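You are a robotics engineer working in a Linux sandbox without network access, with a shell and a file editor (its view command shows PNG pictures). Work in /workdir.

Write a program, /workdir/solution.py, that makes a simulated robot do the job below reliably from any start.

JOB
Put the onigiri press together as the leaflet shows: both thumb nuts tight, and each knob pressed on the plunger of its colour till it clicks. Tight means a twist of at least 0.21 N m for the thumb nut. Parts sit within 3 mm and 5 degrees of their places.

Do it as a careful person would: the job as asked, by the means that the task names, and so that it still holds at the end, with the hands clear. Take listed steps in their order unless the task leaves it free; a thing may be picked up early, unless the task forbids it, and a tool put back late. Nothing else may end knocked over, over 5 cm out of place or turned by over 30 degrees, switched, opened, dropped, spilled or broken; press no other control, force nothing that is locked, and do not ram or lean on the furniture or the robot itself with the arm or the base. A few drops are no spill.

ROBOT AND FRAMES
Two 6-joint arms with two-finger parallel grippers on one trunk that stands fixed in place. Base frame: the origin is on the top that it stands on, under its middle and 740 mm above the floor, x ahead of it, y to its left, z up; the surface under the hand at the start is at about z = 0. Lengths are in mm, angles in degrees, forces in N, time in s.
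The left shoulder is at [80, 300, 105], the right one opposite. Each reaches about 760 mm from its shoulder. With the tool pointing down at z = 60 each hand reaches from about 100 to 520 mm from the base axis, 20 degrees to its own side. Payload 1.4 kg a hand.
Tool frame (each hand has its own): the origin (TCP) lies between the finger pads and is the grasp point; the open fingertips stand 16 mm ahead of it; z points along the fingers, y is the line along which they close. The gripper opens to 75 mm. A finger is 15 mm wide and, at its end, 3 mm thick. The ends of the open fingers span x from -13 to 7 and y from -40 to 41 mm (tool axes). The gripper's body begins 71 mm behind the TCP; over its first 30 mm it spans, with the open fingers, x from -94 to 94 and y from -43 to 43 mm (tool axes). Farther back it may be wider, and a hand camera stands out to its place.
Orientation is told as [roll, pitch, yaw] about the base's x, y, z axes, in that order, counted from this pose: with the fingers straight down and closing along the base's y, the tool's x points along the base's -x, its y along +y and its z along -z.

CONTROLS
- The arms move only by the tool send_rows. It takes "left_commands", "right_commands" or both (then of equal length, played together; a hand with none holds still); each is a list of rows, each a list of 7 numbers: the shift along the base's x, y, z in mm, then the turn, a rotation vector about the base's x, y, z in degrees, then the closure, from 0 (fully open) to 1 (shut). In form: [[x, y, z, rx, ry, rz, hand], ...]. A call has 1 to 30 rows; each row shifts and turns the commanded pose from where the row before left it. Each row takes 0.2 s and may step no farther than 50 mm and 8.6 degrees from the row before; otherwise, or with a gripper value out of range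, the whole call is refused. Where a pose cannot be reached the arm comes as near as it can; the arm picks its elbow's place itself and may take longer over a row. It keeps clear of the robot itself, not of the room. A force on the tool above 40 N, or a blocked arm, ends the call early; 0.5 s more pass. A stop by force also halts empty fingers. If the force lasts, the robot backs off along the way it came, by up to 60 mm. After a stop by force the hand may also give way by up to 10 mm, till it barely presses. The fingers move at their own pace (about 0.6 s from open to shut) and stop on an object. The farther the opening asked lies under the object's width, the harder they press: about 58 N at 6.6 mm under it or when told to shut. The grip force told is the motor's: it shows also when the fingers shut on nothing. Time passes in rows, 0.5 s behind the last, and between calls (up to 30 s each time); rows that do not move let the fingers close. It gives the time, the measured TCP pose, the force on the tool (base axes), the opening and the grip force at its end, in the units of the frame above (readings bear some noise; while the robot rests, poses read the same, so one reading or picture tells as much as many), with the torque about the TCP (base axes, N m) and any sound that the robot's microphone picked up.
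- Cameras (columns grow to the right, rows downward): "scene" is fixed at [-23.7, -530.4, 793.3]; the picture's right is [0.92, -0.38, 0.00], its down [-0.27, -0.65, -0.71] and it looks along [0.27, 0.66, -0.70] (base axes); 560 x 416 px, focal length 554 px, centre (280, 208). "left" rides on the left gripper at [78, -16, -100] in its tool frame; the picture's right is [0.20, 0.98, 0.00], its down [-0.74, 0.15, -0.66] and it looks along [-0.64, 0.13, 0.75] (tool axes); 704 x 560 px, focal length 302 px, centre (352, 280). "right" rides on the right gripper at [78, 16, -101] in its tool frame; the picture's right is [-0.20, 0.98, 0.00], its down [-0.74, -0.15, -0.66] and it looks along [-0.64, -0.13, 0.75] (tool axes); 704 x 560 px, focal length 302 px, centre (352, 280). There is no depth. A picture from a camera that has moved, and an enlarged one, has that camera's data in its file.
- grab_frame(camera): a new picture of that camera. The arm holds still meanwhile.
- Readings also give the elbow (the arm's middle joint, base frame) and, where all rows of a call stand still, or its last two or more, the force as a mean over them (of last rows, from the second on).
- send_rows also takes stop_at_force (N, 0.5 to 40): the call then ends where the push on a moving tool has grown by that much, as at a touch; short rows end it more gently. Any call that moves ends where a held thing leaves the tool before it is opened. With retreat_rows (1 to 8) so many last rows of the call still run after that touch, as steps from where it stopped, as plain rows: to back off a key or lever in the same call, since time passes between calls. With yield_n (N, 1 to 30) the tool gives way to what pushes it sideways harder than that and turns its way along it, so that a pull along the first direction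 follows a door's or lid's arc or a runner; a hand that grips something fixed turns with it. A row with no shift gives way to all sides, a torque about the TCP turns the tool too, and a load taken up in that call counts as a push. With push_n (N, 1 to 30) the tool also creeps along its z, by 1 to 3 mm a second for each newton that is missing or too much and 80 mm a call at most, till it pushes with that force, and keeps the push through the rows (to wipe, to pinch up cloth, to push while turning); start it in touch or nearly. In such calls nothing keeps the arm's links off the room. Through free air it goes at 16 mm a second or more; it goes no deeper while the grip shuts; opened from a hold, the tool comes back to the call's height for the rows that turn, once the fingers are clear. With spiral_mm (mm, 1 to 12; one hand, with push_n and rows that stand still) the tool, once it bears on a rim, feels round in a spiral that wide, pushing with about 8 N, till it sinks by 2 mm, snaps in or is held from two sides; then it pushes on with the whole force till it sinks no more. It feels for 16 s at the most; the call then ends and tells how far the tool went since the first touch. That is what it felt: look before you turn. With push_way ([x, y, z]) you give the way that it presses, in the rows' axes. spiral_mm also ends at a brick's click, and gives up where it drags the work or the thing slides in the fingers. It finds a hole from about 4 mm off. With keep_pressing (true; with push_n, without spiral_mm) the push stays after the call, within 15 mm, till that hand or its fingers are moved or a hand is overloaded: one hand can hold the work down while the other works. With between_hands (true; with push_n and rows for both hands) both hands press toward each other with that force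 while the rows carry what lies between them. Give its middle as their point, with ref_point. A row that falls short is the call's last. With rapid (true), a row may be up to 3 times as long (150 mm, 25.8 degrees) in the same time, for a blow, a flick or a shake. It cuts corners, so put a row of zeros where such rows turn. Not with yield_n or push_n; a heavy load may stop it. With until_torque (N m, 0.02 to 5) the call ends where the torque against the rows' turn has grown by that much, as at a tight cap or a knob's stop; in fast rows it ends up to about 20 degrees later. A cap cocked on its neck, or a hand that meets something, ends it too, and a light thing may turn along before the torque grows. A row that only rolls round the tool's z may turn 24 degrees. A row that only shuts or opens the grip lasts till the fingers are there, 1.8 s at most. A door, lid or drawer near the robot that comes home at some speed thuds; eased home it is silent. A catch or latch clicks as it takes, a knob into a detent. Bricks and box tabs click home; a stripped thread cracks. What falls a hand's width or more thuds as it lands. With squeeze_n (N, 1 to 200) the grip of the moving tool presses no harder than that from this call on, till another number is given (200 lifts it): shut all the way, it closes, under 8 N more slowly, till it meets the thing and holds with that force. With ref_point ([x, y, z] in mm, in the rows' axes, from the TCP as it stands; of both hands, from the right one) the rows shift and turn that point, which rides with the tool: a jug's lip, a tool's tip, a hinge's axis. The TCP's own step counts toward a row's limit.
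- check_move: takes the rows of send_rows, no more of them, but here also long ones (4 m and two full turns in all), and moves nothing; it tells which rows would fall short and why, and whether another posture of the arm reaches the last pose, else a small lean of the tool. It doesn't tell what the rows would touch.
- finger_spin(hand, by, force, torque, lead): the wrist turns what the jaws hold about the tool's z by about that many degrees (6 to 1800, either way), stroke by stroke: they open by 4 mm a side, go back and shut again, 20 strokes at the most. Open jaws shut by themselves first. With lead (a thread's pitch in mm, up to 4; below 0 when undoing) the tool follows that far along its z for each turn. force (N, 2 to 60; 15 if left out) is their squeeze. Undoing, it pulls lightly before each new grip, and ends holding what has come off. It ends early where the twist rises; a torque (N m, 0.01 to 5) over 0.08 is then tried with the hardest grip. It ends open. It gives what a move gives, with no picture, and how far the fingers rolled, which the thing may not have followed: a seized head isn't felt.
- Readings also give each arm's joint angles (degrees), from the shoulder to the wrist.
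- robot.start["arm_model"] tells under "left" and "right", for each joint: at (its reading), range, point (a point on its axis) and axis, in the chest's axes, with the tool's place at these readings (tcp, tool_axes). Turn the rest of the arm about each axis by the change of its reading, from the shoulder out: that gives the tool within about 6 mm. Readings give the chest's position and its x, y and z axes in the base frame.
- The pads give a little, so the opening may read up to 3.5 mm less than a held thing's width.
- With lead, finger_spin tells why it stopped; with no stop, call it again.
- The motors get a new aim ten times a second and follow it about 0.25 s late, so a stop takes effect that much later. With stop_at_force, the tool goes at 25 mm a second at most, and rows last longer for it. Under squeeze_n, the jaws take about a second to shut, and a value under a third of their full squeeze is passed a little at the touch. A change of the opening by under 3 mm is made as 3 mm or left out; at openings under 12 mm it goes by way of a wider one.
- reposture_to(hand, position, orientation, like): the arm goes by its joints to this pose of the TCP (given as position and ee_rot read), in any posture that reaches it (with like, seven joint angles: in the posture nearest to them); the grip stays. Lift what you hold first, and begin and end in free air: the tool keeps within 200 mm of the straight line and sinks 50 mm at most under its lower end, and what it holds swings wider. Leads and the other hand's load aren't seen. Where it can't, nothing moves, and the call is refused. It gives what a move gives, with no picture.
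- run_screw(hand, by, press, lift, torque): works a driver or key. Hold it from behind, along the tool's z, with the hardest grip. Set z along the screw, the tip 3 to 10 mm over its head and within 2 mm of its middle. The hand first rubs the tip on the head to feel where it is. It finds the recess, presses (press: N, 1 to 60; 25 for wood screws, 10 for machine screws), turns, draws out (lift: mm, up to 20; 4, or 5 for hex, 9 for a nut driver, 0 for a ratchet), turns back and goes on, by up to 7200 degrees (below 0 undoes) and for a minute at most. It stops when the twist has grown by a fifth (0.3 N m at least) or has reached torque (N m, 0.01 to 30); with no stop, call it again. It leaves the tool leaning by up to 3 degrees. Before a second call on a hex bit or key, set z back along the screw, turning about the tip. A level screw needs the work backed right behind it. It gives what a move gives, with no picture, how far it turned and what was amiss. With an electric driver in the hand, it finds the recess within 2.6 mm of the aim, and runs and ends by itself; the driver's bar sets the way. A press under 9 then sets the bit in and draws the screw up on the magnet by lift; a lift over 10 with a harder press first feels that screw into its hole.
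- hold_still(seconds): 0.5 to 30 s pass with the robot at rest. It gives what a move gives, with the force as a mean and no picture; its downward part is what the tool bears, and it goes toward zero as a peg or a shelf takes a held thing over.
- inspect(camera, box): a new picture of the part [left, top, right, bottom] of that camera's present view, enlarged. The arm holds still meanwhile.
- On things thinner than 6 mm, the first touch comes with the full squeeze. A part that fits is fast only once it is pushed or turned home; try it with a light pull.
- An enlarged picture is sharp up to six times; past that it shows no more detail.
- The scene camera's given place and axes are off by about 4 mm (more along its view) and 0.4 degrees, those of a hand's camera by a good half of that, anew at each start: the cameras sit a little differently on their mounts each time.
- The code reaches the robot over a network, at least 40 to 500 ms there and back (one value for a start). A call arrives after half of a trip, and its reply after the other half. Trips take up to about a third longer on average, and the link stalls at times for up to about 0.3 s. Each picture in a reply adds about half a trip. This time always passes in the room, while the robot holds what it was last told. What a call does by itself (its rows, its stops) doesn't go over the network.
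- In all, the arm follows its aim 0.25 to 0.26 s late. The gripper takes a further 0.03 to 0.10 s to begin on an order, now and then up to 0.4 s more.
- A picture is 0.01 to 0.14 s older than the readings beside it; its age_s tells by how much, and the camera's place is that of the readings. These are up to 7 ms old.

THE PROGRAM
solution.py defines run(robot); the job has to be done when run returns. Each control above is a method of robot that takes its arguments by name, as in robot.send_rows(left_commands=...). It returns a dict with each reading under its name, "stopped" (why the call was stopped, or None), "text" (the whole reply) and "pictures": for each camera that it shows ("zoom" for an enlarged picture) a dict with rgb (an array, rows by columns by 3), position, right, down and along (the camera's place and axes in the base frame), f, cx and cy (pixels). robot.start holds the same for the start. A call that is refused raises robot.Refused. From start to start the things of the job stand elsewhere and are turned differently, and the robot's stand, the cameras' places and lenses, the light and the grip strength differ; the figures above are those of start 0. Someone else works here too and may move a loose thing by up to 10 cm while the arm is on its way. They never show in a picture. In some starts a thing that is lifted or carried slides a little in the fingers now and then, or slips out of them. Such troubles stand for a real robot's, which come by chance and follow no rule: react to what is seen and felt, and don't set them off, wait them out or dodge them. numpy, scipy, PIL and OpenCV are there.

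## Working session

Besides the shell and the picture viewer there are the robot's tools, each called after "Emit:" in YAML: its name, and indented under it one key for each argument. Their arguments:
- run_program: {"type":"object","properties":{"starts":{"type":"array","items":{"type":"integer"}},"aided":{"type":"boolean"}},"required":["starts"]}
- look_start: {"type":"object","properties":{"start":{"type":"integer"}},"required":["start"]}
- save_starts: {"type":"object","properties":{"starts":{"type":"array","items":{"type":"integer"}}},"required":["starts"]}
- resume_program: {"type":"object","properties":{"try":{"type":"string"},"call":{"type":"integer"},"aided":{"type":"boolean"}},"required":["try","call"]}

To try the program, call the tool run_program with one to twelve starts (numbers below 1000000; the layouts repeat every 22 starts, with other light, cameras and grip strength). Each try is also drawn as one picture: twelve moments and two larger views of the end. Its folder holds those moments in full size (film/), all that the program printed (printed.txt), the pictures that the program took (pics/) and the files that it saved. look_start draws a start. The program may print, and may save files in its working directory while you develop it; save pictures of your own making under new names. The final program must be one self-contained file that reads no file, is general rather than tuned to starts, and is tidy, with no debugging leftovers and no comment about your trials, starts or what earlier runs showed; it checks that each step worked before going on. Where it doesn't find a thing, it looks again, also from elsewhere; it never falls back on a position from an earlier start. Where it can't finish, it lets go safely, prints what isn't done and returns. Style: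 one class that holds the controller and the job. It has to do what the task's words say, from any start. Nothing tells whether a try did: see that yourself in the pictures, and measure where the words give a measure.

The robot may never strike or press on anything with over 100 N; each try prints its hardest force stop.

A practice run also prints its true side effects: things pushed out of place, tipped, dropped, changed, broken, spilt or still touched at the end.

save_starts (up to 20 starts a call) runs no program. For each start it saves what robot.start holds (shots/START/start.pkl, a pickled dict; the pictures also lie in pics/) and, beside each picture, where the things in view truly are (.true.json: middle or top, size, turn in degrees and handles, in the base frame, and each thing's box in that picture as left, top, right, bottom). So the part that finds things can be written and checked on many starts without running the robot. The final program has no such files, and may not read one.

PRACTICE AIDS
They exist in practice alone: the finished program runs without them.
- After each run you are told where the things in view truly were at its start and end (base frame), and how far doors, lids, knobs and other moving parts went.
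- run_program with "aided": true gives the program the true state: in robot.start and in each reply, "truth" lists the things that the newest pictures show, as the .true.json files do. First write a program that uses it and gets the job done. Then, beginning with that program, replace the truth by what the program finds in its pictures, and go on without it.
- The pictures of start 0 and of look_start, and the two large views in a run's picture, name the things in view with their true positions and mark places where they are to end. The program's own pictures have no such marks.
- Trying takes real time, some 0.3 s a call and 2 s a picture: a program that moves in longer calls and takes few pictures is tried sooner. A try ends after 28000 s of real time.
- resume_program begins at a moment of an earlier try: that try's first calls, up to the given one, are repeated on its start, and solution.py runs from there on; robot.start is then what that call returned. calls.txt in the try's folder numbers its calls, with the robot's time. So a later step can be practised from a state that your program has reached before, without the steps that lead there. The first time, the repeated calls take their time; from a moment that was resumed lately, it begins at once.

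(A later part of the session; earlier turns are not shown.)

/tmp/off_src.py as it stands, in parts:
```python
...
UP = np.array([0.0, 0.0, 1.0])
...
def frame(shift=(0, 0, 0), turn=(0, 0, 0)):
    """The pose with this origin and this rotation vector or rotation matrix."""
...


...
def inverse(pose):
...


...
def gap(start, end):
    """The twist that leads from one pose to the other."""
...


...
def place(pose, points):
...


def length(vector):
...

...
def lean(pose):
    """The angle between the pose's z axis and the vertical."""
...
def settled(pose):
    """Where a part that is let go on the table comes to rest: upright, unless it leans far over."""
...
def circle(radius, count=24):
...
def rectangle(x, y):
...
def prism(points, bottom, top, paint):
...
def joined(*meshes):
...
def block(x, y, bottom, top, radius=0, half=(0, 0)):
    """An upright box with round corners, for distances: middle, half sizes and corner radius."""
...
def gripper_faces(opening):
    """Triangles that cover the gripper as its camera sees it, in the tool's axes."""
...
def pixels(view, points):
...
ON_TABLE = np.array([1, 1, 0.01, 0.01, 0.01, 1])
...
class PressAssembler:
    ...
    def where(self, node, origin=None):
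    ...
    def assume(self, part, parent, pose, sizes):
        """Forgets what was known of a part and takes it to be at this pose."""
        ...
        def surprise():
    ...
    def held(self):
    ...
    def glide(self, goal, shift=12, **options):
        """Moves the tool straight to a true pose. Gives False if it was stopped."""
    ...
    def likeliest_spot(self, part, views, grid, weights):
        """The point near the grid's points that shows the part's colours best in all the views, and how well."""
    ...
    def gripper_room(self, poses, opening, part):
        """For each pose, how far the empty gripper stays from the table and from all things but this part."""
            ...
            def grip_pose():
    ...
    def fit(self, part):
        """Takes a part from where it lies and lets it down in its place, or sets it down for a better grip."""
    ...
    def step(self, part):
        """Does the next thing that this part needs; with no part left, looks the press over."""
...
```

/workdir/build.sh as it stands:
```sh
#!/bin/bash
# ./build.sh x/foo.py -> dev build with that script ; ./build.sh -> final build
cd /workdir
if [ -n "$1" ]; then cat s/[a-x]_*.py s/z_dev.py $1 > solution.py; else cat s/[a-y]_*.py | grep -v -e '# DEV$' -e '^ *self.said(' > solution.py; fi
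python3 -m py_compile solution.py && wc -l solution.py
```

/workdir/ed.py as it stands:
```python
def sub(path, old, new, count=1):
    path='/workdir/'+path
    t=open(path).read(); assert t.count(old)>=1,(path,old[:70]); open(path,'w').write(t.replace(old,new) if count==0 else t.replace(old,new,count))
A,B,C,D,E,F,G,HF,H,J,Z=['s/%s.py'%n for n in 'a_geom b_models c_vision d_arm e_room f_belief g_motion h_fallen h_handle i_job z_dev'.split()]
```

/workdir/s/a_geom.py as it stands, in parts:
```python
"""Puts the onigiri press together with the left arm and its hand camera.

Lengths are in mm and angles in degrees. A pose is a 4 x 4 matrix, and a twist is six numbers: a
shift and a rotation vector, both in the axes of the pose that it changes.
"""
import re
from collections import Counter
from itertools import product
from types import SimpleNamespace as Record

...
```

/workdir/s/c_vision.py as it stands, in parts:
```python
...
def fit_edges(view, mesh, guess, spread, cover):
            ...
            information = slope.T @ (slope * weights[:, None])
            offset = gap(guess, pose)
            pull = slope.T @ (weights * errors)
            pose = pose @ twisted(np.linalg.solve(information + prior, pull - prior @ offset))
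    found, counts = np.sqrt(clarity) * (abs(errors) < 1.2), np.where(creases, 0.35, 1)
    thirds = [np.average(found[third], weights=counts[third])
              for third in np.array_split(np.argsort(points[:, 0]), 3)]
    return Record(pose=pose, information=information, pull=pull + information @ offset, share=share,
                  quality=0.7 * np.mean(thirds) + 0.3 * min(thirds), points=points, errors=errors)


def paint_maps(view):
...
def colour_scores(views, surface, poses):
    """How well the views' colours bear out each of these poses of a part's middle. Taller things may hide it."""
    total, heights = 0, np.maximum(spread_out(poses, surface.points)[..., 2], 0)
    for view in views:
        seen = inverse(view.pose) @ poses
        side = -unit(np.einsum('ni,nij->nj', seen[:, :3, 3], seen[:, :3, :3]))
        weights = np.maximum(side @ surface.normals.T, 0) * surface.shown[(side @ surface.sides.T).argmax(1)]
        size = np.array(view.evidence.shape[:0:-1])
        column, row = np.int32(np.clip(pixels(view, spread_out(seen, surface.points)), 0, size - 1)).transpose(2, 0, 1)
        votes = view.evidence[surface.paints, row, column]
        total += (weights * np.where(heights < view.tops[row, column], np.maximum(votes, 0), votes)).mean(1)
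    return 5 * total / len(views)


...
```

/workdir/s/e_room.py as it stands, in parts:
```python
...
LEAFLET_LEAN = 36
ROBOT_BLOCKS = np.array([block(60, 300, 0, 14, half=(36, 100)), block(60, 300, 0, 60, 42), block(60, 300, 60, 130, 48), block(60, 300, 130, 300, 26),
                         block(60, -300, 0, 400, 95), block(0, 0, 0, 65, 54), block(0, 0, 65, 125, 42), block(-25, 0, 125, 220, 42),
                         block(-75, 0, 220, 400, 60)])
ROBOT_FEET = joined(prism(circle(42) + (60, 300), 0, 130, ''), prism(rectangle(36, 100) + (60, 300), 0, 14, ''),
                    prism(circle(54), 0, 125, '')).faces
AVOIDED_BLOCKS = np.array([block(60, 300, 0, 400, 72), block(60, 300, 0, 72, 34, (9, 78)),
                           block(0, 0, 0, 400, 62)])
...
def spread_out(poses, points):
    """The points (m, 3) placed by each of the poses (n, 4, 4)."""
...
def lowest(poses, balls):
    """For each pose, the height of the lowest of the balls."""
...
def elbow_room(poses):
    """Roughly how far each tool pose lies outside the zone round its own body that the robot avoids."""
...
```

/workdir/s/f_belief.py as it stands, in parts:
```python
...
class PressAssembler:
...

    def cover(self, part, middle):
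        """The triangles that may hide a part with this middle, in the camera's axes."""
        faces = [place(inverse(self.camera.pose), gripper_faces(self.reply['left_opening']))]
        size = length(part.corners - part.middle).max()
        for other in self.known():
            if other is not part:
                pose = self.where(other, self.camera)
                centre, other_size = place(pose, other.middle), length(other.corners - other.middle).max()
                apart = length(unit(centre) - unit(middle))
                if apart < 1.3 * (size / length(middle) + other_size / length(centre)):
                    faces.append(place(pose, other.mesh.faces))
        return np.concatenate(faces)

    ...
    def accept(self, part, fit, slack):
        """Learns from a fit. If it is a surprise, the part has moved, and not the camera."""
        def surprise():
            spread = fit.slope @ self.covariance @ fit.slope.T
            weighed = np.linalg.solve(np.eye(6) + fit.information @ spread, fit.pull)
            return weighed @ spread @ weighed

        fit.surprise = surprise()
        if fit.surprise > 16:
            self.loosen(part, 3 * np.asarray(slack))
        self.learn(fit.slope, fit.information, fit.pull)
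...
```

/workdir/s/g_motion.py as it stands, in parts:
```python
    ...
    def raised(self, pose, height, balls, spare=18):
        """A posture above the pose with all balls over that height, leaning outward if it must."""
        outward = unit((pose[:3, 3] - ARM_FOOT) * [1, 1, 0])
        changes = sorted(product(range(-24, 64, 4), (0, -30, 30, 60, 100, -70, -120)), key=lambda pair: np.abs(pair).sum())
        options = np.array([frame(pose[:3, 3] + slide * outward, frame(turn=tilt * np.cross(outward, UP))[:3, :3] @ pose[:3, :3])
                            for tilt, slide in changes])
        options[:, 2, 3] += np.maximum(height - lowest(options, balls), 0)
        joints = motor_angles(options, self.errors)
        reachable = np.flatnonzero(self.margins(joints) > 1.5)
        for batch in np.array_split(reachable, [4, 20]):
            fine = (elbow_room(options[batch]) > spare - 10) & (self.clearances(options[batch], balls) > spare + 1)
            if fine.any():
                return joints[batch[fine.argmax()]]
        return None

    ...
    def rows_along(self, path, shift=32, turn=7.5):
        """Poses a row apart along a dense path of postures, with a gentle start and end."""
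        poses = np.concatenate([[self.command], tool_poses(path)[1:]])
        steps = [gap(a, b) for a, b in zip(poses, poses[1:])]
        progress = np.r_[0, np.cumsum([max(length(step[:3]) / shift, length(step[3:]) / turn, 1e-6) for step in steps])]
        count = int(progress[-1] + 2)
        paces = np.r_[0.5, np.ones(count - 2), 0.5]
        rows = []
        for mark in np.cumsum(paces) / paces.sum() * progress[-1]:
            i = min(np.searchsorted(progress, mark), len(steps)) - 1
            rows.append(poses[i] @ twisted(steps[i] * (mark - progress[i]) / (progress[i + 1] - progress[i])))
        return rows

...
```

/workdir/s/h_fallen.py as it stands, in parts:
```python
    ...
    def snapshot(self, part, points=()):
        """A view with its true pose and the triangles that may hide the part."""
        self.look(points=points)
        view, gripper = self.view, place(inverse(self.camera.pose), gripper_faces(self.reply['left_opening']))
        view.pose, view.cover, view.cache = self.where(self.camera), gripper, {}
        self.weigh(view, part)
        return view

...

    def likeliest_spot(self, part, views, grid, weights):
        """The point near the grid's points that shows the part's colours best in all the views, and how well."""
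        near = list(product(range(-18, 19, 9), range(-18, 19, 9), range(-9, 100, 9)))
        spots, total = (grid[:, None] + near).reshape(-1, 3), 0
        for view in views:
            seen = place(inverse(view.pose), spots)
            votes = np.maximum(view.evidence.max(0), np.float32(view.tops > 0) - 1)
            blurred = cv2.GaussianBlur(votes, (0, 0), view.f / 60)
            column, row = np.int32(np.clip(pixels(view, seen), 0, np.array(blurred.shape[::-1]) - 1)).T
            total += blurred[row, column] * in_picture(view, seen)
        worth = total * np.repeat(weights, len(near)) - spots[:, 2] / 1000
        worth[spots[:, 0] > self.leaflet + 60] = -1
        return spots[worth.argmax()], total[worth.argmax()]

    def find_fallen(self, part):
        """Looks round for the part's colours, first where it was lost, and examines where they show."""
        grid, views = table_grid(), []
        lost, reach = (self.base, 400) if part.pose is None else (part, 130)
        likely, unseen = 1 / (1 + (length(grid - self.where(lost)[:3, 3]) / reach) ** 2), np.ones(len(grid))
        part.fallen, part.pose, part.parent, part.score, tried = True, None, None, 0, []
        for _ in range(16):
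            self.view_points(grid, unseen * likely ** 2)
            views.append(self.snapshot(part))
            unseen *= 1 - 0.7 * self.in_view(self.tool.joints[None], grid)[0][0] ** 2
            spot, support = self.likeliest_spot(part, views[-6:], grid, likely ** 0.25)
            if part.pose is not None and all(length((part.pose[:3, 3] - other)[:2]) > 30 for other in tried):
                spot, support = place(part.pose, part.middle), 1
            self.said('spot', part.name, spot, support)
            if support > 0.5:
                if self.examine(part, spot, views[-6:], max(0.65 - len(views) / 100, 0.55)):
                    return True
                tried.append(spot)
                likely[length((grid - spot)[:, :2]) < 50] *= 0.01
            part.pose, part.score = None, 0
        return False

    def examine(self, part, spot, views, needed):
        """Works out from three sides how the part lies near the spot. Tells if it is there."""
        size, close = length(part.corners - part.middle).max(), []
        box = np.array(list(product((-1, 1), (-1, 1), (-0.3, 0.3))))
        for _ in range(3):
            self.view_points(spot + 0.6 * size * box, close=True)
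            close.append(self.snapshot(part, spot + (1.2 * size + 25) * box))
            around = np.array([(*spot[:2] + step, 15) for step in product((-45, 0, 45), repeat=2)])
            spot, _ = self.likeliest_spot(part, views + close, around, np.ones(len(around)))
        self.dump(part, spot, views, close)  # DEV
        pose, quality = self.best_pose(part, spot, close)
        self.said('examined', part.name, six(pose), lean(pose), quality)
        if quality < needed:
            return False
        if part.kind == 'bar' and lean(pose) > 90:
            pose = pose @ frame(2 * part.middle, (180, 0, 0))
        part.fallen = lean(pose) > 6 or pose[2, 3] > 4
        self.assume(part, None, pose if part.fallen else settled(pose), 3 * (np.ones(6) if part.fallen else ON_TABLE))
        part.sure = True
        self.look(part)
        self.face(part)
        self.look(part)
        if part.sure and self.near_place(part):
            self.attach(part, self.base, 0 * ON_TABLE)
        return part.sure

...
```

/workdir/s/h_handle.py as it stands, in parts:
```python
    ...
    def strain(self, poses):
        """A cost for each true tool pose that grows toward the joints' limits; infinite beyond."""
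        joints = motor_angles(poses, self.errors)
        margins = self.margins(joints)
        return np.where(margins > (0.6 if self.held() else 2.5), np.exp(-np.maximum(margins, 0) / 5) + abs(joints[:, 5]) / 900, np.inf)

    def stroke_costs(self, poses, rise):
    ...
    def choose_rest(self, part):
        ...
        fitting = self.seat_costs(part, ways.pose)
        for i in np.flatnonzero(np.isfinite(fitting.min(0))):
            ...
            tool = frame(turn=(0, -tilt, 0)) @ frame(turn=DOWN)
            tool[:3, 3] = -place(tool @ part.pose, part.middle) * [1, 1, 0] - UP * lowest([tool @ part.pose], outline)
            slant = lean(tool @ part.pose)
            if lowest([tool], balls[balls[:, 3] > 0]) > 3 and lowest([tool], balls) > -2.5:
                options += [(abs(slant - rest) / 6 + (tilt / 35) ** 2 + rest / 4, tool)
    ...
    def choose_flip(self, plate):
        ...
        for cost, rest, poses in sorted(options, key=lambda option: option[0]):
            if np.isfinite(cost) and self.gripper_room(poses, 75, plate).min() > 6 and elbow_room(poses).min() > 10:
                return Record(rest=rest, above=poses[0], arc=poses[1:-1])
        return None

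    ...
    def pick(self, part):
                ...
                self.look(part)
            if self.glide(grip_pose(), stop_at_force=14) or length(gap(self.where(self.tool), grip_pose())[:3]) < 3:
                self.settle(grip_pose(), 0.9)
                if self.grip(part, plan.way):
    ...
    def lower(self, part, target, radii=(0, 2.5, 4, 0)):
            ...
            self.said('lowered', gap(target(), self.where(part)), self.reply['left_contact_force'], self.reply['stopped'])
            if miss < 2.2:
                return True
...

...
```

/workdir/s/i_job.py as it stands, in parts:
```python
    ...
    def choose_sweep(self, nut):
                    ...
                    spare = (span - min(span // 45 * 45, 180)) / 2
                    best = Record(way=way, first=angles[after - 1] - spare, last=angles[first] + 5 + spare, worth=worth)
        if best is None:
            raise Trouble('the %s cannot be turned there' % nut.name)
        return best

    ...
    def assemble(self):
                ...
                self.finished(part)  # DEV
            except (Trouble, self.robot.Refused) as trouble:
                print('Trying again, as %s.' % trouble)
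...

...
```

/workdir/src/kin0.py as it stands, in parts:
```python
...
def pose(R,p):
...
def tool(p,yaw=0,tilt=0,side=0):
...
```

```bash
cd /workdir; cat > /tmp/e.py <<'E'
import sys; sys.path.insert(0,'/workdir')
from ed import *
sub(A,'''"""Puts the onigiri press together with the left arm and its hand camera.

''','''"""Puts the onigiri press together with the left arm and its hand camera.

The parts are found by their colours and fitted to the pictures' edges. One Kalman filter holds
their poses together with the errors of the arm's readings. Each part is gripped, lined up over its
place by sight, lowered by feel and looked at again, in the leaflet's order. The nuts are turned
till the twist is felt, and the knobs pressed till they are heard to click. A part that has been
moved or has slipped is searched for, set upright if need be, and taken again.

''')
sub(C,'''        size = np.array(view.evidence.shape[:0:-1])
        column, row = np.int32(np.clip(pixels(view, spread_out(seen, surface.points)), 0, size - 1)).transpose(2, 0, 1)
''','''        size, spots = np.array(view.evidence.shape[:0:-1]), pixels(view, spread_out(seen, surface.points))
        column, row = np.int32(np.clip(spots, 0, size - 1)).transpose(2, 0, 1)
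''')
sub(C,"points=points, errors=errors)","points=points,\n                  errors=errors,  # DEV\n                  )") if 0 else None
sub(E,'''ROBOT_BLOCKS = np.array([block(60, 300, 0, 14, half=(36, 100)), block(60, 300, 0, 60, 42), block(60, 300, 60, 130, 48), block(60, 300, 130, 300, 26),
                         block(60, -300, 0, 400, 95), block(0, 0, 0, 65, 54), block(0, 0, 65, 125, 42), block(-25, 0, 125, 220, 42),
                         block(-75, 0, 220, 400, 60)])
ROBOT_FEET = joined(prism(circle(42) + (60, 300), 0, 130, ''), prism(rectangle(36, 100) + (60, 300), 0, 14, ''),
                    prism(circle(54), 0, 125, '')).faces
''','''
# The robot's own body: as obstacles, as it shows in pictures, and the zone that its arm keeps out of.
ROBOT_BLOCKS = np.array([block(60, 300, 0, 14, half=(36, 100)), block(60, 300, 0, 60, 42),
                         block(60, 300, 60, 130, 48), block(60, 300, 130, 300, 26),
                         block(60, -300, 0, 400, 95), block(0, 0, 0, 65, 54), block(0, 0, 65, 125, 42),
                         block(-25, 0, 125, 220, 42), block(-75, 0, 220, 400, 60)])
ROBOT_FEET = joined(prism(circle(42) + (60, 300), 0, 130, ''), prism(circle(54), 0, 125, ''),
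                    prism(rectangle(36, 100) + (60, 300), 0, 14, '')).faces
''')
sub(G,'''        changes = sorted(product(range(-24, 64, 4), (0, -30, 30, 60, 100, -70, -120)), key=lambda pair: np.abs(pair).sum())
        options = np.array([frame(pose[:3, 3] + slide * outward, frame(turn=tilt * np.cross(outward, UP))[:3, :3] @ pose[:3, :3])
                            for tilt, slide in changes])
''','''        changes = product(range(-24, 64, 4), (0, -30, 30, 60, 100, -70, -120))
        options = np.array([frame(pose[:3, 3] + slide * outward, tilt * np.cross(outward, UP))
                            @ frame(turn=pose[:3, :3])
                            for tilt, slide in sorted(changes, key=lambda pair: np.abs(pair).sum())])
''')
sub(G,'''        progress = np.r_[0, np.cumsum([max(length(step[:3]) / shift, length(step[3:]) / turn, 1e-6) for step in steps])]
''','''        durations = [max(length(step[:3]) / shift, length(step[3:]) / turn, 1e-6) for step in steps]
        progress = np.r_[0, np.cumsum(durations)]
''')
X="place(inverse(self.camera.pose), gripper_faces(self.reply['left_opening']))"
sub(G,X,'self.gripper_cover()')
sub(F,"faces = ["+X+"]","faces = [self.gripper_cover()]")
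sub(F,"faces.append("+X+")","faces.append(self.gripper_cover())")
sub(HF,'''        view, gripper = self.view, '''+X+'''
        view.pose, view.cover, view.cache = self.where(self.camera), gripper, {}
''','''        view = self.view
        view.pose, view.cover, view.cache = self.where(self.camera), self.gripper_cover(), {}
''')
sub(F,'''    def cover(self, part, middle):''','''    def gripper_cover(self):
        """The triangles of the gripper, in the camera's axes."""
        return '''+X+'''

    def cover(self, part, middle):''')
sub(HF,'''        self.assume(part, None, pose if part.fallen else settled(pose), 3 * (np.ones(6) if part.fallen else ON_TABLE))
''','''        if part.fallen:
            self.assume(part, None, pose, np.full(6, 3))
        else:
            self.assume(part, None, settled(pose), 3 * ON_TABLE)
''')
sub(HF,"def likeliest_spot(self, part, views","def likeliest_spot(self, views")
sub(HF,"self.likeliest_spot(part, views[-6:]","self.likeliest_spot(views[-6:]")
sub(HF,"self.likeliest_spot(part, views + close","self.likeliest_spot(views + close")
sub(HF,"that shows the part's colours best in all the views, and how well.","that has the most votes in all the views, and these votes.")
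sub(H,'''        return np.where(margins > (0.6 if self.held() else 2.5), np.exp(-np.maximum(margins, 0) / 5) + abs(joints[:, 5]) / 900, np.inf)
''','''        costs = np.exp(-np.maximum(margins, 0) / 5) + abs(joints[:, 5]) / 900
        return np.where(margins > (0.6 if self.held() else 2.5), costs, np.inf)
''')
sub(H,'''            tool[:3, 3] = -place(tool @ part.pose, part.middle) * [1, 1, 0] - UP * lowest([tool @ part.pose], outline)
            slant = lean(tool @ part.pose)
''','''            load = tool @ part.pose
            tool[:3, 3] = -place(load, part.middle) * [1, 1, 0] - UP * lowest([load], outline)
            slant = lean(load)
''')
sub(H,'''            if np.isfinite(cost) and self.gripper_room(poses, 75, plate).min() > 6 and elbow_room(poses).min() > 10:
''','''            if (np.isfinite(cost) and elbow_room(poses).min() > 10
                    and self.gripper_room(poses, 75, plate).min() > 6):
''')
sub(H,'''            if self.glide(grip_pose(), stop_at_force=14) or length(gap(self.where(self.tool), grip_pose())[:3]) < 3:
''','''            unhindered = self.glide(grip_pose(), stop_at_force=14)
            if unhindered or length(gap(self.where(self.tool), grip_pose())[:3]) < 3:
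''')
sub(J,'''                    best = Record(way=way, first=angles[after - 1] - spare, last=angles[first] + 5 + spare, worth=worth)
''','''                    best = Record(way=way, first=angles[after - 1] - spare, last=angles[first] + 5 + spare,
                                  worth=worth)
''')
sub(F,'''        def surprise():
            spread = fit.slope @ self.covariance @ fit.slope.T
            weighed = np.linalg.solve(np.eye(6) + fit.information @ spread, fit.pull)
            return weighed @ spread @ weighed

        fit.surprise = surprise()
        if fit.surprise > 16:
''','''        spread = fit.slope @ self.covariance @ fit.slope.T
        weighed = np.linalg.solve(np.eye(6) + fit.information @ spread, fit.pull)
        fit.surprise = weighed @ spread @ weighed  # DEV
        if weighed @ spread @ weighed > 16:
''')
sub(H,"            if miss < 2.2:","            if miss < (2.2 if part.kind in ('ring', 'nut') else 3):")
sub(J,"except (Trouble, self.robot.Refused) as trouble:","except (Trouble, ValueError, self.robot.Refused) as trouble:")
E
python3 /tmp/e.py; ./build.sh; python3 lint.py; grep -n 'errors=errors' s/*.py
```

```text
2314 solution.py
uncalled run
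uncalled __init__
long Counter({100: 59, 105: 54, 110: 34, 115: 4})
s/c_vision.py:144:                  quality=0.7 * np.mean(thirds) + 0.3 * min(thirds), points=points, errors=errors)
```

```bash
cd /workdir; python3 - <<'E'
from ed import *
sub(C,'''                  quality=0.7 * np.mean(thirds) + 0.3 * min(thirds), points=points, errors=errors)''','''                  errors=errors,  # DEV
                  quality=0.7 * np.mean(thirds) + 0.3 * min(thirds), points=points)''')
E
cd cal; (python3 mock.py 0 1 2 3 4 5 6 7 8 9 10 > /tmp/ma & python3 mock.py 11 12 13 14 15 16 17 18 19 20 21 > /tmp/mb; wait); cat /tmp/ma /tmp/mb | cut -c1-40; cd ..; cat go.sh sm.sh; ./go.sh
```

```text
0 12s chk 20 picks 13
1 17s chk 55 heri:0/10 trri:40/4 yekn:-1
2 14s chk 27 heri:45/5 picks 13
3 14s chk 33 grkn:-15/5 picks 13
4 13s chk 30 grkn:-35/4 picks 13
5 13s chk 31 picks 13
6 12s chk 26 picks 13
7 14s chk 30 picks 13
8 13s chk 31 trri:-10/4 picks 13
9 13s chk 19 picks 13
10 14s chk 22 picks 13
11 12s chk 23 picks 13
12 12s chk 22 picks 13
13 12s chk 35 picks 13
14 14s chk 26 yekn:-10/5 picks 13
15 13s chk 24 picks 13
16 14s chk 27 mopl:10/4 sethnu:-15/8 pic
17 13s chk 28 picks 13
18 13s chk 18 heri:10/4 picks 13
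19 13s chk 22 picks 13
20 15s chk 30 heri:5/4 picks 13
21 13s chk 20 ropl:0/6 picks 13
#!/bin/bash
# ./go.sh [RUN/checkpoint] -> dev build of the full job
cd /workdir; ./build.sh x/full.py >/dev/null; echo "FROM = '$1'" >> solution.py
[ -n "$1" ] && grep "CHECKPOINT ${1#*/} " runs/${1%/*}/log.txt | tail -1
#!/bin/bash
# ./sm.sh N : summary of the last N runs
cd /workdir; for d in $(ls -d runs/*/ | tail -$1); do echo "== $d $(grep -c DONE $d/log.txt) done, $(grep -E 'DONE|FAILED' $d/log.txt | tail -1)"; grep -E -e "MISHAP|FAILED|Error|survey [0-9]|   < " $d/log.txt | grep -v -e "heard: snap$" -e "torque grew" | cut -c1-${2:-220} | head -${3:-14}; done
```

Emit:
run_program:
  starts: [400,401,402,403,404,405,406,407,408,409,410,411]

```text
start 400: the program ran to its end; ended at 934 s after 604 calls; force stops 0; side effects: none; picture: runs/049_start400/film.png
truly, at the start (base frame, mm): onigiri press base middle [349.0, 174.0, 57.0], turned -87.0 degrees; mould plate middle [453.0, 175.0, 9.0], turned -91.0 degrees; heart ring middle [324.0, 363.0, 18.0], turned 136.0 degrees; heart plunger middle [307.0, -76.0, 45.0], turned 130.0 degrees; triangle ring middle [238.0, 109.0, 18.0], turned 103.0 degrees; triangle plunger middle [477.0, -70.0, 45.0], turned 78.0 degrees; round ring middle [123.0, 103.0, 18.0], turned -118.0 degrees; round plunger middle [376.0, -38.0, 45.0], turned -1.0 degrees; guide bar middle [520.0, 177.0, 6.0], turned -88.0 degrees; pink knob middle [223.0, 302.0, 15.0], turned -164.0 degrees; yellow knob middle [225.0, 378.0, 15.0], turned 53.0 degrees; green knob middle [143.0, 314.0, 15.0], turned 90.0 degrees; thumb nut middle [460.0, 386.0, 9.0], turned -101.0 degrees; thumb nut middle [439.0, 321.0, 9.0], turned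 119.0 degrees; green divider middle [320.0, -275.0, 25.0], turned -90.0 degrees; green divider middle [320.0, -235.0, 25.0], turned -90.0 degrees
truly, at the end (base frame, mm): onigiri press base middle [349.0, 174.0, 57.0], turned -87.0 degrees; mould plate middle [350.0, 174.0, 29.0], turned -87.0 degrees; heart ring middle [347.0, 237.0, 49.0], turned -87.0 degrees; heart plunger middle [346.0, 236.0, 82.0], turned -87.0 degrees; triangle ring middle [347.0, 178.0, 49.0], turned 33.0 degrees; triangle plunger middle [346.0, 171.0, 82.0], turned 153.0 degrees; round ring middle [352.0, 112.0, 49.0], turned 16.0 degrees; round plunger middle [352.0, 111.0, 82.0], turned 26.0 degrees; guide bar middle [349.0, 173.0, 97.0], turned -87.0 degrees; pink knob middle [347.0, 236.0, 128.0], turned 138.0 degrees; yellow knob middle [348.0, 174.0, 128.0], turned -37.0 degrees; green knob middle [352.0, 111.0, 128.0], turned -103.0 degrees; thumb nut middle [354.0, 58.0, 111.0], turned -154.0 degrees; thumb nut middle [344.0, 290.0, 111.0], turned 119.0 degrees; pink band middle [240.0, -390.0, 50.0], turned -90.0 degrees; bento box middle [370.0, -425.0, 23.0], turned -90.0 degrees
END [] cpu 49

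start 401: the program ran to its end; ended at 760 s after 616 calls; force stops 0; side effects: none; picture: runs/049_start401/film.png
truly, at the start (base frame, mm): onigiri press base middle [364.0, 183.0, 57.0], turned -90.0 degrees; mould plate middle [465.0, 170.0, 9.0], turned -88.0 degrees; heart ring middle [187.0, 376.0, 18.0], turned 123.0 degrees; heart plunger middle [105.0, 135.0, 45.0], turned 74.0 degrees; triangle ring middle [101.0, 58.0, 18.0], turned 153.0 degrees; triangle plunger middle [253.0, 5.0, 45.0], turned -172.0 degrees; round ring middle [212.0, 185.0, 18.0], turned -95.0 degrees; round plunger middle [186.0, -77.0, 45.0], turned -74.0 degrees; guide bar middle [534.0, 145.0, 6.0], turned -89.0 degrees; pink knob middle [266.0, 109.0, 15.0], turned 69.0 degrees; yellow knob middle [375.0, 359.0, 15.0], turned -156.0 degrees; green knob middle [229.0, 274.0, 15.0], turned 94.0 degrees; thumb nut middle [509.0, 396.0, 9.0], turned -7.0 degrees; thumb nut middle [519.0, 315.0, 9.0], turned 105.0 degrees; green divider middle [320.0, -275.0, 25.0], turned -90.0 degrees; green divider middle [320.0, -235.0, 25.0], turned -90.0 degrees
truly, at the end (base frame, mm): onigiri press base middle [364.0, 183.0, 57.0], turned -90.0 degrees; mould plate middle [364.0, 183.0, 29.0], turned -90.0 degrees; heart ring middle [363.0, 245.0, 49.0], turned -90.0 degrees; heart plunger middle [363.0, 244.0, 82.0], turned -90.0 degrees; triangle ring middle [368.0, 183.0, 49.0], turned -89.0 degrees; triangle plunger middle [369.0, 183.0, 82.0], turned -89.0 degrees; round ring middle [364.0, 120.0, 49.0], turned 24.0 degrees; round plunger middle [365.0, 119.0, 82.0], turned -31.0 degrees; guide bar middle [365.0, 182.0, 97.0], turned -90.0 degrees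; pink knob middle [363.0, 244.0, 128.0], turned 139.0 degrees; yellow knob middle [365.0, 182.0, 128.0], turned 84.0 degrees; green knob middle [365.0, 119.0, 128.0], turned 36.0 degrees; thumb nut middle [364.0, 67.0, 111.0], turned -64.0 degrees; thumb nut middle [364.0, 299.0, 111.0], turned 117.0 degrees; pink band middle [240.0, -390.0, 50.0], turned -90.0 degrees; bento box middle [370.0, -425.0, 23.0], turned -90.0 degrees
END [] cpu 53

start 402: the program ran to its end; ended at 866 s after 658 calls; force stops 0; side effects: none; picture: runs/049_start402/film.png
truly, at the start (base frame, mm): onigiri press base middle [357.0, 344.0, 57.0], turned -97.0 degrees; mould plate middle [469.0, 393.0, 9.0], turned -93.0 degrees; heart ring middle [150.0, 489.0, 18.0], turned -68.0 degrees; heart plunger middle [298.0, 132.0, 45.0], turned -120.0 degrees; triangle ring middle [216.0, 292.0, 18.0], turned -127.0 degrees; triangle plunger middle [499.0, 134.0, 45.0], turned -119.0 degrees; round ring middle [148.0, 140.0, 18.0], turned -59.0 degrees; round plunger middle [240.0, 410.0, 45.0], turned 170.0 degrees; guide bar middle [540.0, 370.0, 6.0], turned -91.0 degrees; pink knob middle [69.0, 564.0, 15.0], turned 20.0 degrees; yellow knob middle [244.0, 568.0, 15.0], turned -159.0 degrees; green knob middle [179.0, 410.0, 15.0], turned -150.0 degrees; thumb nut middle [425.0, 611.0, 9.0], turned -179.0 degrees; thumb nut middle [320.0, 563.0, 9.0], turned -126.0 degrees; bento box middle [370.0, -225.0, 23.0], turned -90.0 degrees; folded blue t-shirt middle [205.0, 759.0, 30.0], turned -89.0 degrees
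truly, at the end (base frame, mm): onigiri press base middle [356.0, 344.0, 57.0], turned -97.0 degrees; mould plate middle [356.0, 344.0, 29.0], turned -96.0 degrees; heart ring middle [363.0, 407.0, 49.0], turned -96.0 degrees; heart plunger middle [362.0, 407.0, 82.0], turned -96.0 degrees; triangle ring middle [361.0, 344.0, 49.0], turned -96.0 degrees; triangle plunger middle [361.0, 344.0, 82.0], turned -96.0 degrees; round ring middle [349.0, 281.0, 49.0], turned 73.0 degrees; round plunger middle [349.0, 281.0, 82.0], turned 93.0 degrees; guide bar middle [356.0, 345.0, 97.0], turned -97.0 degrees; pink knob middle [363.0, 407.0, 128.0], turned -46.0 degrees; yellow knob middle [357.0, 344.0, 128.0], turned 154.0 degrees; green knob middle [349.0, 281.0, 128.0], turned 132.0 degrees; thumb nut middle [343.0, 229.0, 111.0], turned 110.0 degrees; thumb nut middle [370.0, 460.0, 111.0], turned -161.0 degrees; bento box middle [370.0, -225.0, 23.0], turned -90.0 degrees; bento lid middle [500.0, -225.0, 20.0], turned -92.0 degrees
Trying again, as the arm was stopped: stopped in row 9 (left hand): the held thing left the tool; the commanded pose is now the measured one.
END [] cpu 80

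start 403: the program ran to its end; ended at 938 s after 582 calls; force stops 0; side effects: none; picture: runs/049_start403/film.png
truly, at the start (base frame, mm): onigiri press base middle [367.0, 207.0, 57.0], turned -91.0 degrees; mould plate middle [467.0, 215.0, 9.0], turned -87.0 degrees; heart ring middle [247.0, 211.0, 18.0], turned -47.0 degrees; heart plunger middle [325.0, -35.0, 45.0], turned 144.0 degrees; triangle ring middle [243.0, 314.0, 18.0], turned 28.0 degrees; triangle plunger middle [113.0, 41.0, 45.0], turned -55.0 degrees; round ring middle [232.0, 43.0, 18.0], turned -149.0 degrees; round plunger middle [416.0, -22.0, 45.0], turned 173.0 degrees; guide bar middle [534.0, 220.0, 6.0], turned -89.0 degrees; pink knob middle [289.0, 389.0, 15.0], turned -176.0 degrees; yellow knob middle [76.0, 111.0, 15.0], turned 20.0 degrees; green knob middle [157.0, 217.0, 15.0], turned 160.0 degrees; thumb nut middle [387.0, 407.0, 9.0], turned -104.0 degrees; thumb nut middle [165.0, 279.0, 9.0], turned 60.0 degrees; bento box middle [370.0, -375.0, 23.0], turned -90.0 degrees; green divider middle [320.0, -225.0, 25.0], turned -90.0 degrees
truly, at the end (base frame, mm): onigiri press base middle [367.0, 207.0, 57.0], turned -91.0 degrees; mould plate middle [367.0, 207.0, 29.0], turned -92.0 degrees; heart ring middle [369.0, 271.0, 49.0], turned -92.0 degrees; heart plunger middle [368.0, 270.0, 82.0], turned -92.0 degrees; triangle ring middle [371.0, 207.0, 49.0], turned -92.0 degrees; triangle plunger middle [364.0, 203.0, 82.0], turned 148.0 degrees; round ring middle [365.0, 144.0, 49.0], turned -19.0 degrees; round plunger middle [365.0, 143.0, 82.0], turned -172.0 degrees; guide bar middle [368.0, 206.0, 97.0], turned -91.0 degrees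; pink knob middle [368.0, 270.0, 128.0], turned 166.0 degrees; yellow knob middle [367.0, 206.0, 128.0], turned 36.0 degrees; green knob middle [365.0, 143.0, 128.0], turned -114.0 degrees; thumb nut middle [369.0, 323.0, 111.0], turned -112.0 degrees; thumb nut middle [365.0, 91.0, 111.0], turned 70.0 degrees; pink band middle [240.0, -340.0, 50.0], turned -90.0 degrees; bento box middle [370.0, -375.0, 23.0], turned -90.0 degrees
Trying again, as the arm was stopped: stopped in row 5 (left hand): the held thing left the tool; the commanded pose is now the measured one.
END [] cpu 52

start 404: the program ran to its end; ended at 954 s after 717 calls; force stops 0; side effects: none; picture: runs/049_start404/film.png
truly, at the start (base frame, mm): onigiri press base middle [357.0, 134.0, 57.0], turned -91.0 degrees; mould plate middle [457.0, 142.0, 9.0], turned -89.0 degrees; heart ring middle [251.0, 294.0, 18.0], turned -176.0 degrees; heart plunger middle [446.0, -40.0, 45.0], turned 6.0 degrees; triangle ring middle [160.0, 286.0, 18.0], turned 168.0 degrees; triangle plunger middle [280.0, -75.0, 45.0], turned 101.0 degrees; round ring middle [159.0, -95.0, 18.0], turned -132.0 degrees; round plunger middle [130.0, 89.0, 45.0], turned -65.0 degrees; guide bar middle [527.0, 91.0, 6.0], turned -87.0 degrees; pink knob middle [229.0, 97.0, 15.0], turned 28.0 degrees; yellow knob middle [250.0, 21.0, 15.0], turned -48.0 degrees; green knob middle [391.0, 360.0, 15.0], turned -5.0 degrees; thumb nut middle [112.0, 192.0, 9.0], turned 39.0 degrees; thumb nut middle [337.0, 324.0, 9.0], turned 133.0 degrees; green divider middle [320.0, -285.0, 25.0], turned -90.0 degrees; upper bento tier middle [455.0, -265.0, 26.0], turned -87.0 degrees
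truly, at the end (base frame, mm): onigiri press base middle [357.0, 134.0, 57.0], turned -91.0 degrees; mould plate middle [358.0, 134.0, 29.0], turned -90.0 degrees; heart ring middle [359.0, 198.0, 49.0], turned -89.0 degrees; heart plunger middle [360.0, 197.0, 82.0], turned -89.0 degrees; triangle ring middle [356.0, 137.0, 49.0], turned 30.0 degrees; triangle plunger middle [357.0, 131.0, 82.0], turned 150.0 degrees; round ring middle [358.0, 71.0, 49.0], turned -138.0 degrees; round plunger middle [358.0, 71.0, 82.0], turned -21.0 degrees; guide bar middle [358.0, 133.0, 97.0], turned -91.0 degrees; pink knob middle [360.0, 197.0, 128.0], turned 57.0 degrees; yellow knob middle [359.0, 135.0, 128.0], turned -10.0 degrees; green knob middle [358.0, 71.0, 128.0], turned -66.0 degrees; thumb nut middle [356.0, 18.0, 111.0], turned -112.0 degrees; thumb nut middle [358.0, 250.0, 111.0], turned 26.0 degrees; pink band middle [240.0, -440.0, 50.0], turned -90.0 degrees; green divider middle [320.0, -325.0, 25.0], turned -90.0 degrees
END [] cpu 55

start 405: the program ran to its end; ended at 966 s after 622 calls; force stops 0; side effects: none; picture: runs/049_start405/film.png
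truly, at the start (base frame, mm): onigiri press base middle [350.0, 170.0, 57.0], turned -90.0 degrees; mould plate middle [474.0, 230.0, 9.0], turned 90.0 degrees; heart ring middle [232.0, 127.0, 18.0], turned -118.0 degrees; heart plunger middle [255.0, -14.0, 45.0], turned 172.0 degrees; triangle ring middle [370.0, -75.0, 18.0], turned -19.0 degrees; triangle plunger middle [194.0, 50.0, 45.0], turned 98.0 degrees; round ring middle [182.0, 249.0, 18.0], turned -72.0 degrees; round plunger middle [454.0, -69.0, 45.0], turned -78.0 degrees; guide bar middle [540.0, 170.0, 6.0], turned -91.0 degrees; pink knob middle [401.0, 346.0, 15.0], turned 42.0 degrees; yellow knob middle [190.0, 352.0, 15.0], turned -21.0 degrees; green knob middle [341.0, 384.0, 15.0], turned -35.0 degrees; thumb nut middle [263.0, 244.0, 9.0], turned -122.0 degrees; thumb nut middle [526.0, 392.0, 9.0], turned 99.0 degrees; green divider middle [320.0, -275.0, 25.0], turned -90.0 degrees; green divider middle [320.0, -235.0, 25.0], turned -90.0 degrees
truly, at the end (base frame, mm): onigiri press base middle [350.0, 170.0, 57.0], turned -90.0 degrees; mould plate middle [350.0, 170.0, 29.0], turned -90.0 degrees; heart ring middle [350.0, 234.0, 49.0], turned -90.0 degrees; heart plunger middle [349.0, 234.0, 82.0], turned -90.0 degrees; triangle ring middle [348.0, 174.0, 49.0], turned 30.0 degrees; triangle plunger middle [347.0, 167.0, 82.0], turned 150.0 degrees; round ring middle [350.0, 107.0, 49.0], turned -16.0 degrees; round plunger middle [350.0, 106.0, 82.0], turned -63.0 degrees; guide bar middle [349.0, 169.0, 97.0], turned -90.0 degrees; pink knob middle [349.0, 234.0, 128.0], turned -60.0 degrees; yellow knob middle [349.0, 170.0, 128.0], turned -115.0 degrees; green knob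 middle [350.0, 106.0, 128.0], turned -79.0 degrees; thumb nut middle [350.0, 286.0, 111.0], turned -66.0 degrees; thumb nut middle [350.0, 54.0, 111.0], turned 25.0 degrees; pink band middle [240.0, -390.0, 50.0], turned -90.0 degrees; bento box middle [370.0, -425.0, 23.0], turned -90.0 degrees
END [] cpu 52

start 406: the program ran to its end; ended at 810 s after 621 calls; force stops 0; side effects: none; picture: runs/049_start406/film.png
truly, at the start (base frame, mm): onigiri press base middle [350.0, 170.0, 57.0], turned -90.0 degrees; mould plate middle [472.0, 182.0, 9.0], turned -87.0 degrees; heart ring middle [117.0, 97.0, 18.0], turned -21.0 degrees; heart plunger middle [305.0, -56.0, 45.0], turned 21.0 degrees; triangle ring middle [201.0, 65.0, 18.0], turned -121.0 degrees; triangle plunger middle [140.0, 232.0, 45.0], turned -89.0 degrees; round ring middle [495.0, -57.0, 18.0], turned -170.0 degrees; round plunger middle [180.0, -124.0, 45.0], turned -56.0 degrees; guide bar middle [540.0, 170.0, 6.0], turned -91.0 degrees; pink knob middle [320.0, 394.0, 15.0], turned 74.0 degrees; yellow knob middle [271.0, 149.0, 15.0], turned -168.0 degrees; green knob middle [463.0, 328.0, 15.0], turned -14.0 degrees; thumb nut middle [241.0, 224.0, 9.0], turned -148.0 degrees; thumb nut middle [236.0, 345.0, 9.0], turned 118.0 degrees; green divider middle [320.0, -275.0, 25.0], turned -90.0 degrees; green divider middle [320.0, -235.0, 25.0], turned -90.0 degrees
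truly, at the end (base frame, mm): onigiri press base middle [350.0, 170.0, 57.0], turned -90.0 degrees; mould plate middle [351.0, 170.0, 29.0], turned -90.0 degrees; heart ring middle [351.0, 234.0, 49.0], turned -90.0 degrees; heart plunger middle [352.0, 233.0, 82.0], turned -89.0 degrees; triangle ring middle [355.0, 170.0, 49.0], turned -90.0 degrees; triangle plunger middle [350.0, 167.0, 82.0], turned 150.0 degrees; round ring middle [351.0, 107.0, 49.0], turned 176.0 degrees; round plunger middle [352.0, 106.0, 82.0], turned -20.0 degrees; guide bar middle [351.0, 169.0, 97.0], turned -90.0 degrees; pink knob middle [352.0, 233.0, 128.0], turned 46.0 degrees; yellow knob middle [352.0, 170.0, 128.0], turned 162.0 degrees; green knob middle [352.0, 106.0, 128.0], turned -24.0 degrees; thumb nut middle [350.0, 286.0, 111.0], turned -108.0 degrees; thumb nut middle [350.0, 54.0, 111.0], turned 22.0 degrees; pink band middle [240.0, -390.0, 50.0], turned -90.0 degrees; bento box middle [370.0, -425.0, 23.0], turned -90.0 degrees
END [] cpu 52

start 407: the program ran to its end; ended at 859 s after 678 calls; force stops 0; side effects: none; picture: runs/049_start407/film.png
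truly, at the start (base frame, mm): onigiri press base middle [360.0, 513.0, 57.0], turned -89.0 degrees; mould plate middle [467.0, 475.0, 9.0], turned -88.0 degrees; heart ring middle [233.0, 554.0, 18.0], turned -172.0 degrees; heart plunger middle [280.0, 212.0, 45.0], turned -177.0 degrees; triangle ring middle [158.0, 382.0, 18.0], turned -144.0 degrees; triangle plunger middle [197.0, 291.0, 45.0], turned -38.0 degrees; round ring middle [372.0, 227.0, 18.0], turned -85.0 degrees; round plunger middle [449.0, 293.0, 45.0], turned -163.0 degrees; guide bar middle [540.0, 470.0, 6.0], turned -91.0 degrees; pink knob middle [198.0, 637.0, 15.0], turned 158.0 degrees; yellow knob middle [248.0, 446.0, 15.0], turned -29.0 degrees; green knob middle [505.0, 641.0, 15.0], turned 178.0 degrees; thumb nut middle [60.0, 514.0, 9.0], turned -156.0 degrees; thumb nut middle [361.0, 696.0, 9.0], turned 90.0 degrees; bento box middle [370.0, -125.0, 23.0], turned -90.0 degrees; bento lid middle [500.0, -125.0, 20.0], turned -92.0 degrees
truly, at the end (base frame, mm): onigiri press base middle [360.0, 513.0, 57.0], turned -89.0 degrees; mould plate middle [360.0, 513.0, 29.0], turned -89.0 degrees; heart ring middle [358.0, 576.0, 49.0], turned -89.0 degrees; heart plunger middle [358.0, 577.0, 82.0], turned -89.0 degrees; triangle ring middle [358.0, 510.0, 49.0], turned 151.0 degrees; triangle plunger middle [363.0, 514.0, 82.0], turned -89.0 degrees; round ring middle [361.0, 450.0, 49.0], turned 8.0 degrees; round plunger middle [362.0, 450.0, 82.0], turned -144.0 degrees; guide bar middle [360.0, 513.0, 97.0], turned -89.0 degrees; pink knob middle [359.0, 577.0, 128.0], turned 144.0 degrees; yellow knob middle [359.0, 514.0, 128.0], turned -11.0 degrees; green knob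 middle [362.0, 450.0, 128.0], turned 153.0 degrees; thumb nut middle [363.0, 397.0, 111.0], turned 114.0 degrees; thumb nut middle [357.0, 629.0, 111.0], turned -151.0 degrees; bento box middle [370.0, -125.0, 23.0], turned -90.0 degrees; bento lid middle [500.0, -125.0, 20.0], turned -92.0 degrees
END [] cpu 68

start 408: the program ran to its end; ended at 855 s after 640 calls; force stops 0; side effects: none; picture: runs/049_start408/film.png
truly, at the start (base frame, mm): onigiri press base middle [356.0, 397.0, 57.0], turned 85.0 degrees; mould plate middle [468.0, 338.0, 9.0], turned -88.0 degrees; heart ring middle [241.0, 511.0, 18.0], turned -64.0 degrees; heart plunger middle [359.0, 140.0, 45.0], turned -152.0 degrees; triangle ring middle [191.0, 369.0, 18.0], turned -107.0 degrees; round plunger middle [205.0, 257.0, 45.0], turned -118.0 degrees; guide bar middle [539.0, 381.0, 6.0], turned -91.0 degrees; pink knob middle [107.0, 528.0, 15.0], turned -21.0 degrees; yellow knob middle [301.0, 588.0, 15.0], turned -136.0 degrees; green knob middle [443.0, 586.0, 15.0], turned -123.0 degrees; thumb nut middle [534.0, 579.0, 9.0], turned 3.0 degrees; thumb nut middle [472.0, 480.0, 9.0], turned 86.0 degrees; bento box middle [370.0, -225.0, 23.0], turned -90.0 degrees; bento lid middle [500.0, -225.0, 20.0], turned -92.0 degrees; pink band middle [240.0, -190.0, 50.0], turned -90.0 degrees; green divider middle [320.0, -75.0, 25.0], turned -90.0 degrees
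truly, at the end (base frame, mm): onigiri press base middle [356.0, 397.0, 57.0], turned 85.0 degrees; mould plate middle [356.0, 397.0, 29.0], turned -95.0 degrees; heart ring middle [362.0, 460.0, 49.0], turned -95.0 degrees; heart plunger middle [361.0, 459.0, 82.0], turned -95.0 degrees; triangle ring middle [361.0, 397.0, 49.0], turned -95.0 degrees; triangle plunger middle [361.0, 396.0, 82.0], turned -94.0 degrees; round ring middle [351.0, 334.0, 49.0], turned 103.0 degrees; round plunger middle [351.0, 334.0, 82.0], turned -118.0 degrees; guide bar middle [356.0, 397.0, 97.0], turned -95.0 degrees; pink knob middle [361.0, 459.0, 128.0], turned -74.0 degrees; yellow knob middle [357.0, 396.0, 128.0], turned -157.0 degrees; green knob middle [351.0, 334.0, 128.0], turned -120.0 degrees; thumb nut middle [347.0, 282.0, 111.0], turned -71.0 degrees; thumb nut middle [366.0, 513.0, 111.0], turned 64.0 degrees; bento box middle [370.0, -225.0, 23.0], turned -90.0 degrees; bento lid middle [500.0, -225.0, 20.0], turned -92.0 degrees
END [] cpu 54

start 409: the program ran to its end; ended at 913 s after 667 calls; force stops 0; side effects: none; picture: runs/049_start409/film.png
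truly, at the start (base frame, mm): onigiri press base middle [358.0, 347.0, 57.0], turned -87.0 degrees; mould plate middle [468.0, 369.0, 9.0], turned -85.0 degrees; heart ring middle [158.0, 155.0, 18.0], turned 66.0 degrees; heart plunger middle [482.0, 170.0, 45.0], turned -121.0 degrees; triangle ring middle [249.0, 419.0, 18.0], turned -123.0 degrees; triangle plunger middle [153.0, 343.0, 45.0], turned 114.0 degrees; round ring middle [118.0, 428.0, 18.0], turned 26.0 degrees; round plunger middle [267.0, 293.0, 45.0], turned -167.0 degrees; guide bar middle [540.0, 370.0, 6.0], turned -91.0 degrees; pink knob middle [153.0, 244.0, 15.0], turned -94.0 degrees; yellow knob middle [216.0, 522.0, 15.0], turned 95.0 degrees; green knob middle [325.0, 574.0, 15.0], turned 155.0 degrees; thumb nut middle [150.0, 580.0, 9.0], turned -143.0 degrees; thumb nut middle [452.0, 575.0, 9.0], turned 44.0 degrees; bento box middle [370.0, -225.0, 23.0], turned -90.0 degrees; folded blue t-shirt middle [205.0, 759.0, 30.0], turned -89.0 degrees
truly, at the end (base frame, mm): onigiri press base middle [358.0, 347.0, 57.0], turned -87.0 degrees; mould plate middle [358.0, 347.0, 29.0], turned -87.0 degrees; heart ring middle [355.0, 410.0, 49.0], turned -87.0 degrees; heart plunger middle [355.0, 409.0, 82.0], turned -87.0 degrees; triangle ring middle [356.0, 343.0, 49.0], turned 153.0 degrees; triangle plunger middle [356.0, 343.0, 82.0], turned 153.0 degrees; round ring middle [362.0, 284.0, 49.0], turned 42.0 degrees; round plunger middle [362.0, 284.0, 82.0], turned -179.0 degrees; guide bar middle [357.0, 347.0, 97.0], turned -87.0 degrees; pink knob middle [356.0, 409.0, 128.0], turned 29.0 degrees; yellow knob middle [357.0, 346.0, 128.0], turned 38.0 degrees; green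 knob middle [362.0, 284.0, 128.0], turned 113.0 degrees; thumb nut middle [352.0, 463.0, 111.0], turned 161.0 degrees; thumb nut middle [364.0, 232.0, 111.0], turned -19.0 degrees; bento box middle [370.0, -225.0, 23.0], turned -90.0 degrees; bento lid middle [500.0, -225.0, 20.0], turned -92.0 degrees
END [] cpu 70

start 410: the program ran to its end; ended at 962 s after 706 calls; force stops 0; side effects: none; picture: runs/049_start410/film.png
truly, at the start (base frame, mm): onigiri press base middle [336.0, 186.0, 57.0], turned -85.0 degrees; mould plate middle [450.0, 195.0, 9.0], turned 92.0 degrees; heart ring middle [230.0, 202.0, 18.0], turned -55.0 degrees; heart plunger middle [261.0, -68.0, 45.0], turned 14.0 degrees; triangle ring middle [200.0, 300.0, 18.0], turned -2.0 degrees; triangle plunger middle [104.0, 95.0, 45.0], turned -60.0 degrees; round ring middle [214.0, 69.0, 18.0], turned 46.0 degrees; round plunger middle [327.0, -91.0, 45.0], turned 92.0 degrees; guide bar middle [527.0, 54.0, 6.0], turned -87.0 degrees; pink knob middle [245.0, 398.0, 15.0], turned -24.0 degrees; yellow knob middle [117.0, 223.0, 15.0], turned 12.0 degrees; green knob middle [354.0, 404.0, 15.0], turned -78.0 degrees; thumb nut middle [525.0, 341.0, 9.0], turned -110.0 degrees; thumb nut middle [461.0, 400.0, 9.0], turned -83.0 degrees; green divider middle [320.0, -275.0, 25.0], turned -90.0 degrees; green divider middle [320.0, -235.0, 25.0], turned -90.0 degrees
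truly, at the end (base frame, mm): onigiri press base middle [336.0, 186.0, 57.0], turned -85.0 degrees; mould plate middle [336.0, 187.0, 29.0], turned -85.0 degrees; heart ring middle [330.0, 250.0, 49.0], turned -85.0 degrees; heart plunger middle [329.0, 250.0, 82.0], turned -84.0 degrees; triangle ring middle [333.0, 190.0, 49.0], turned 35.0 degrees; triangle plunger middle [340.0, 186.0, 82.0], turned -85.0 degrees; round ring middle [341.0, 124.0, 49.0], turned 39.0 degrees; round plunger middle [340.0, 124.0, 82.0], turned 112.0 degrees; guide bar middle [335.0, 186.0, 97.0], turned -85.0 degrees; pink knob middle [329.0, 250.0, 128.0], turned -79.0 degrees; yellow knob middle [336.0, 186.0, 128.0], turned -133.0 degrees; green knob middle [340.0, 124.0, 128.0], turned -130.0 degrees; thumb nut middle [326.0, 302.0, 111.0], turned -153.0 degrees; thumb nut middle [346.0, 71.0, 111.0], turned 162.0 degrees; pink band middle [240.0, -390.0, 50.0], turned -90.0 degrees; bento box middle [370.0, -425.0, 23.0], turned -90.0 degrees
Trying again, as the arm was stopped: stopped in row 6 (left hand): the held thing left the tool; the commanded pose is now the measured one.
Trying again, as the arm is held back.
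Trying again, as the arm is held back.
END [] cpu 67

start 411: the program ran to its end; ended at 801 s after 659 calls; force stops 0; side effects: none; picture: runs/049_start411/film.png
truly, at the start (base frame, mm): onigiri press base middle [338.0, 345.0, 57.0], turned -88.0 degrees; mould plate middle [460.0, 371.0, 9.0], turned -98.0 degrees; heart ring middle [224.0, 569.0, 18.0], turned -33.0 degrees; heart plunger middle [102.0, 150.0, 45.0], turned 8.0 degrees; triangle ring middle [225.0, 331.0, 18.0], turned -99.0 degrees; triangle plunger middle [509.0, 187.0, 45.0], turned 177.0 degrees; round ring middle [372.0, 129.0, 18.0], turned -56.0 degrees; round plunger middle [181.0, 220.0, 45.0], turned 118.0 degrees; guide bar middle [540.0, 370.0, 6.0], turned -91.0 degrees; pink knob middle [136.0, 482.0, 15.0], turned 4.0 degrees; yellow knob middle [470.0, 507.0, 15.0], turned 94.0 degrees; green knob middle [317.0, 519.0, 15.0], turned 8.0 degrees; thumb nut middle [163.0, 423.0, 9.0], turned -162.0 degrees; thumb nut middle [466.0, 567.0, 9.0], turned -28.0 degrees; bento box middle [370.0, -225.0, 23.0], turned -90.0 degrees; folded blue t-shirt middle [205.0, 759.0, 30.0], turned -89.0 degrees
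truly, at the end (base frame, mm): onigiri press base middle [338.0, 345.0, 57.0], turned -88.0 degrees; mould plate middle [338.0, 345.0, 29.0], turned -88.0 degrees; heart ring middle [336.0, 409.0, 49.0], turned -88.0 degrees; heart plunger middle [335.0, 408.0, 82.0], turned -88.0 degrees; triangle ring middle [336.0, 350.0, 49.0], turned 32.0 degrees; triangle plunger middle [337.0, 343.0, 82.0], turned 152.0 degrees; round ring middle [339.0, 282.0, 49.0], turned 50.0 degrees; round plunger middle [338.0, 282.0, 82.0], turned 118.0 degrees; guide bar middle [337.0, 346.0, 97.0], turned -88.0 degrees; pink knob middle [336.0, 408.0, 128.0], turned -63.0 degrees; yellow knob middle [339.0, 346.0, 128.0], turned 79.0 degrees; green knob middle [338.0, 282.0, 128.0], turned -6.0 degrees; thumb nut middle [341.0, 229.0, 111.0], turned 69.0 degrees; thumb nut middle [334.0, 461.0, 111.0], turned -109.0 degrees; bento box middle [370.0, -225.0, 23.0], turned -90.0 degrees; bento lid middle [500.0, -225.0, 20.0], turned -92.0 degrees
END [] cpu 64
```

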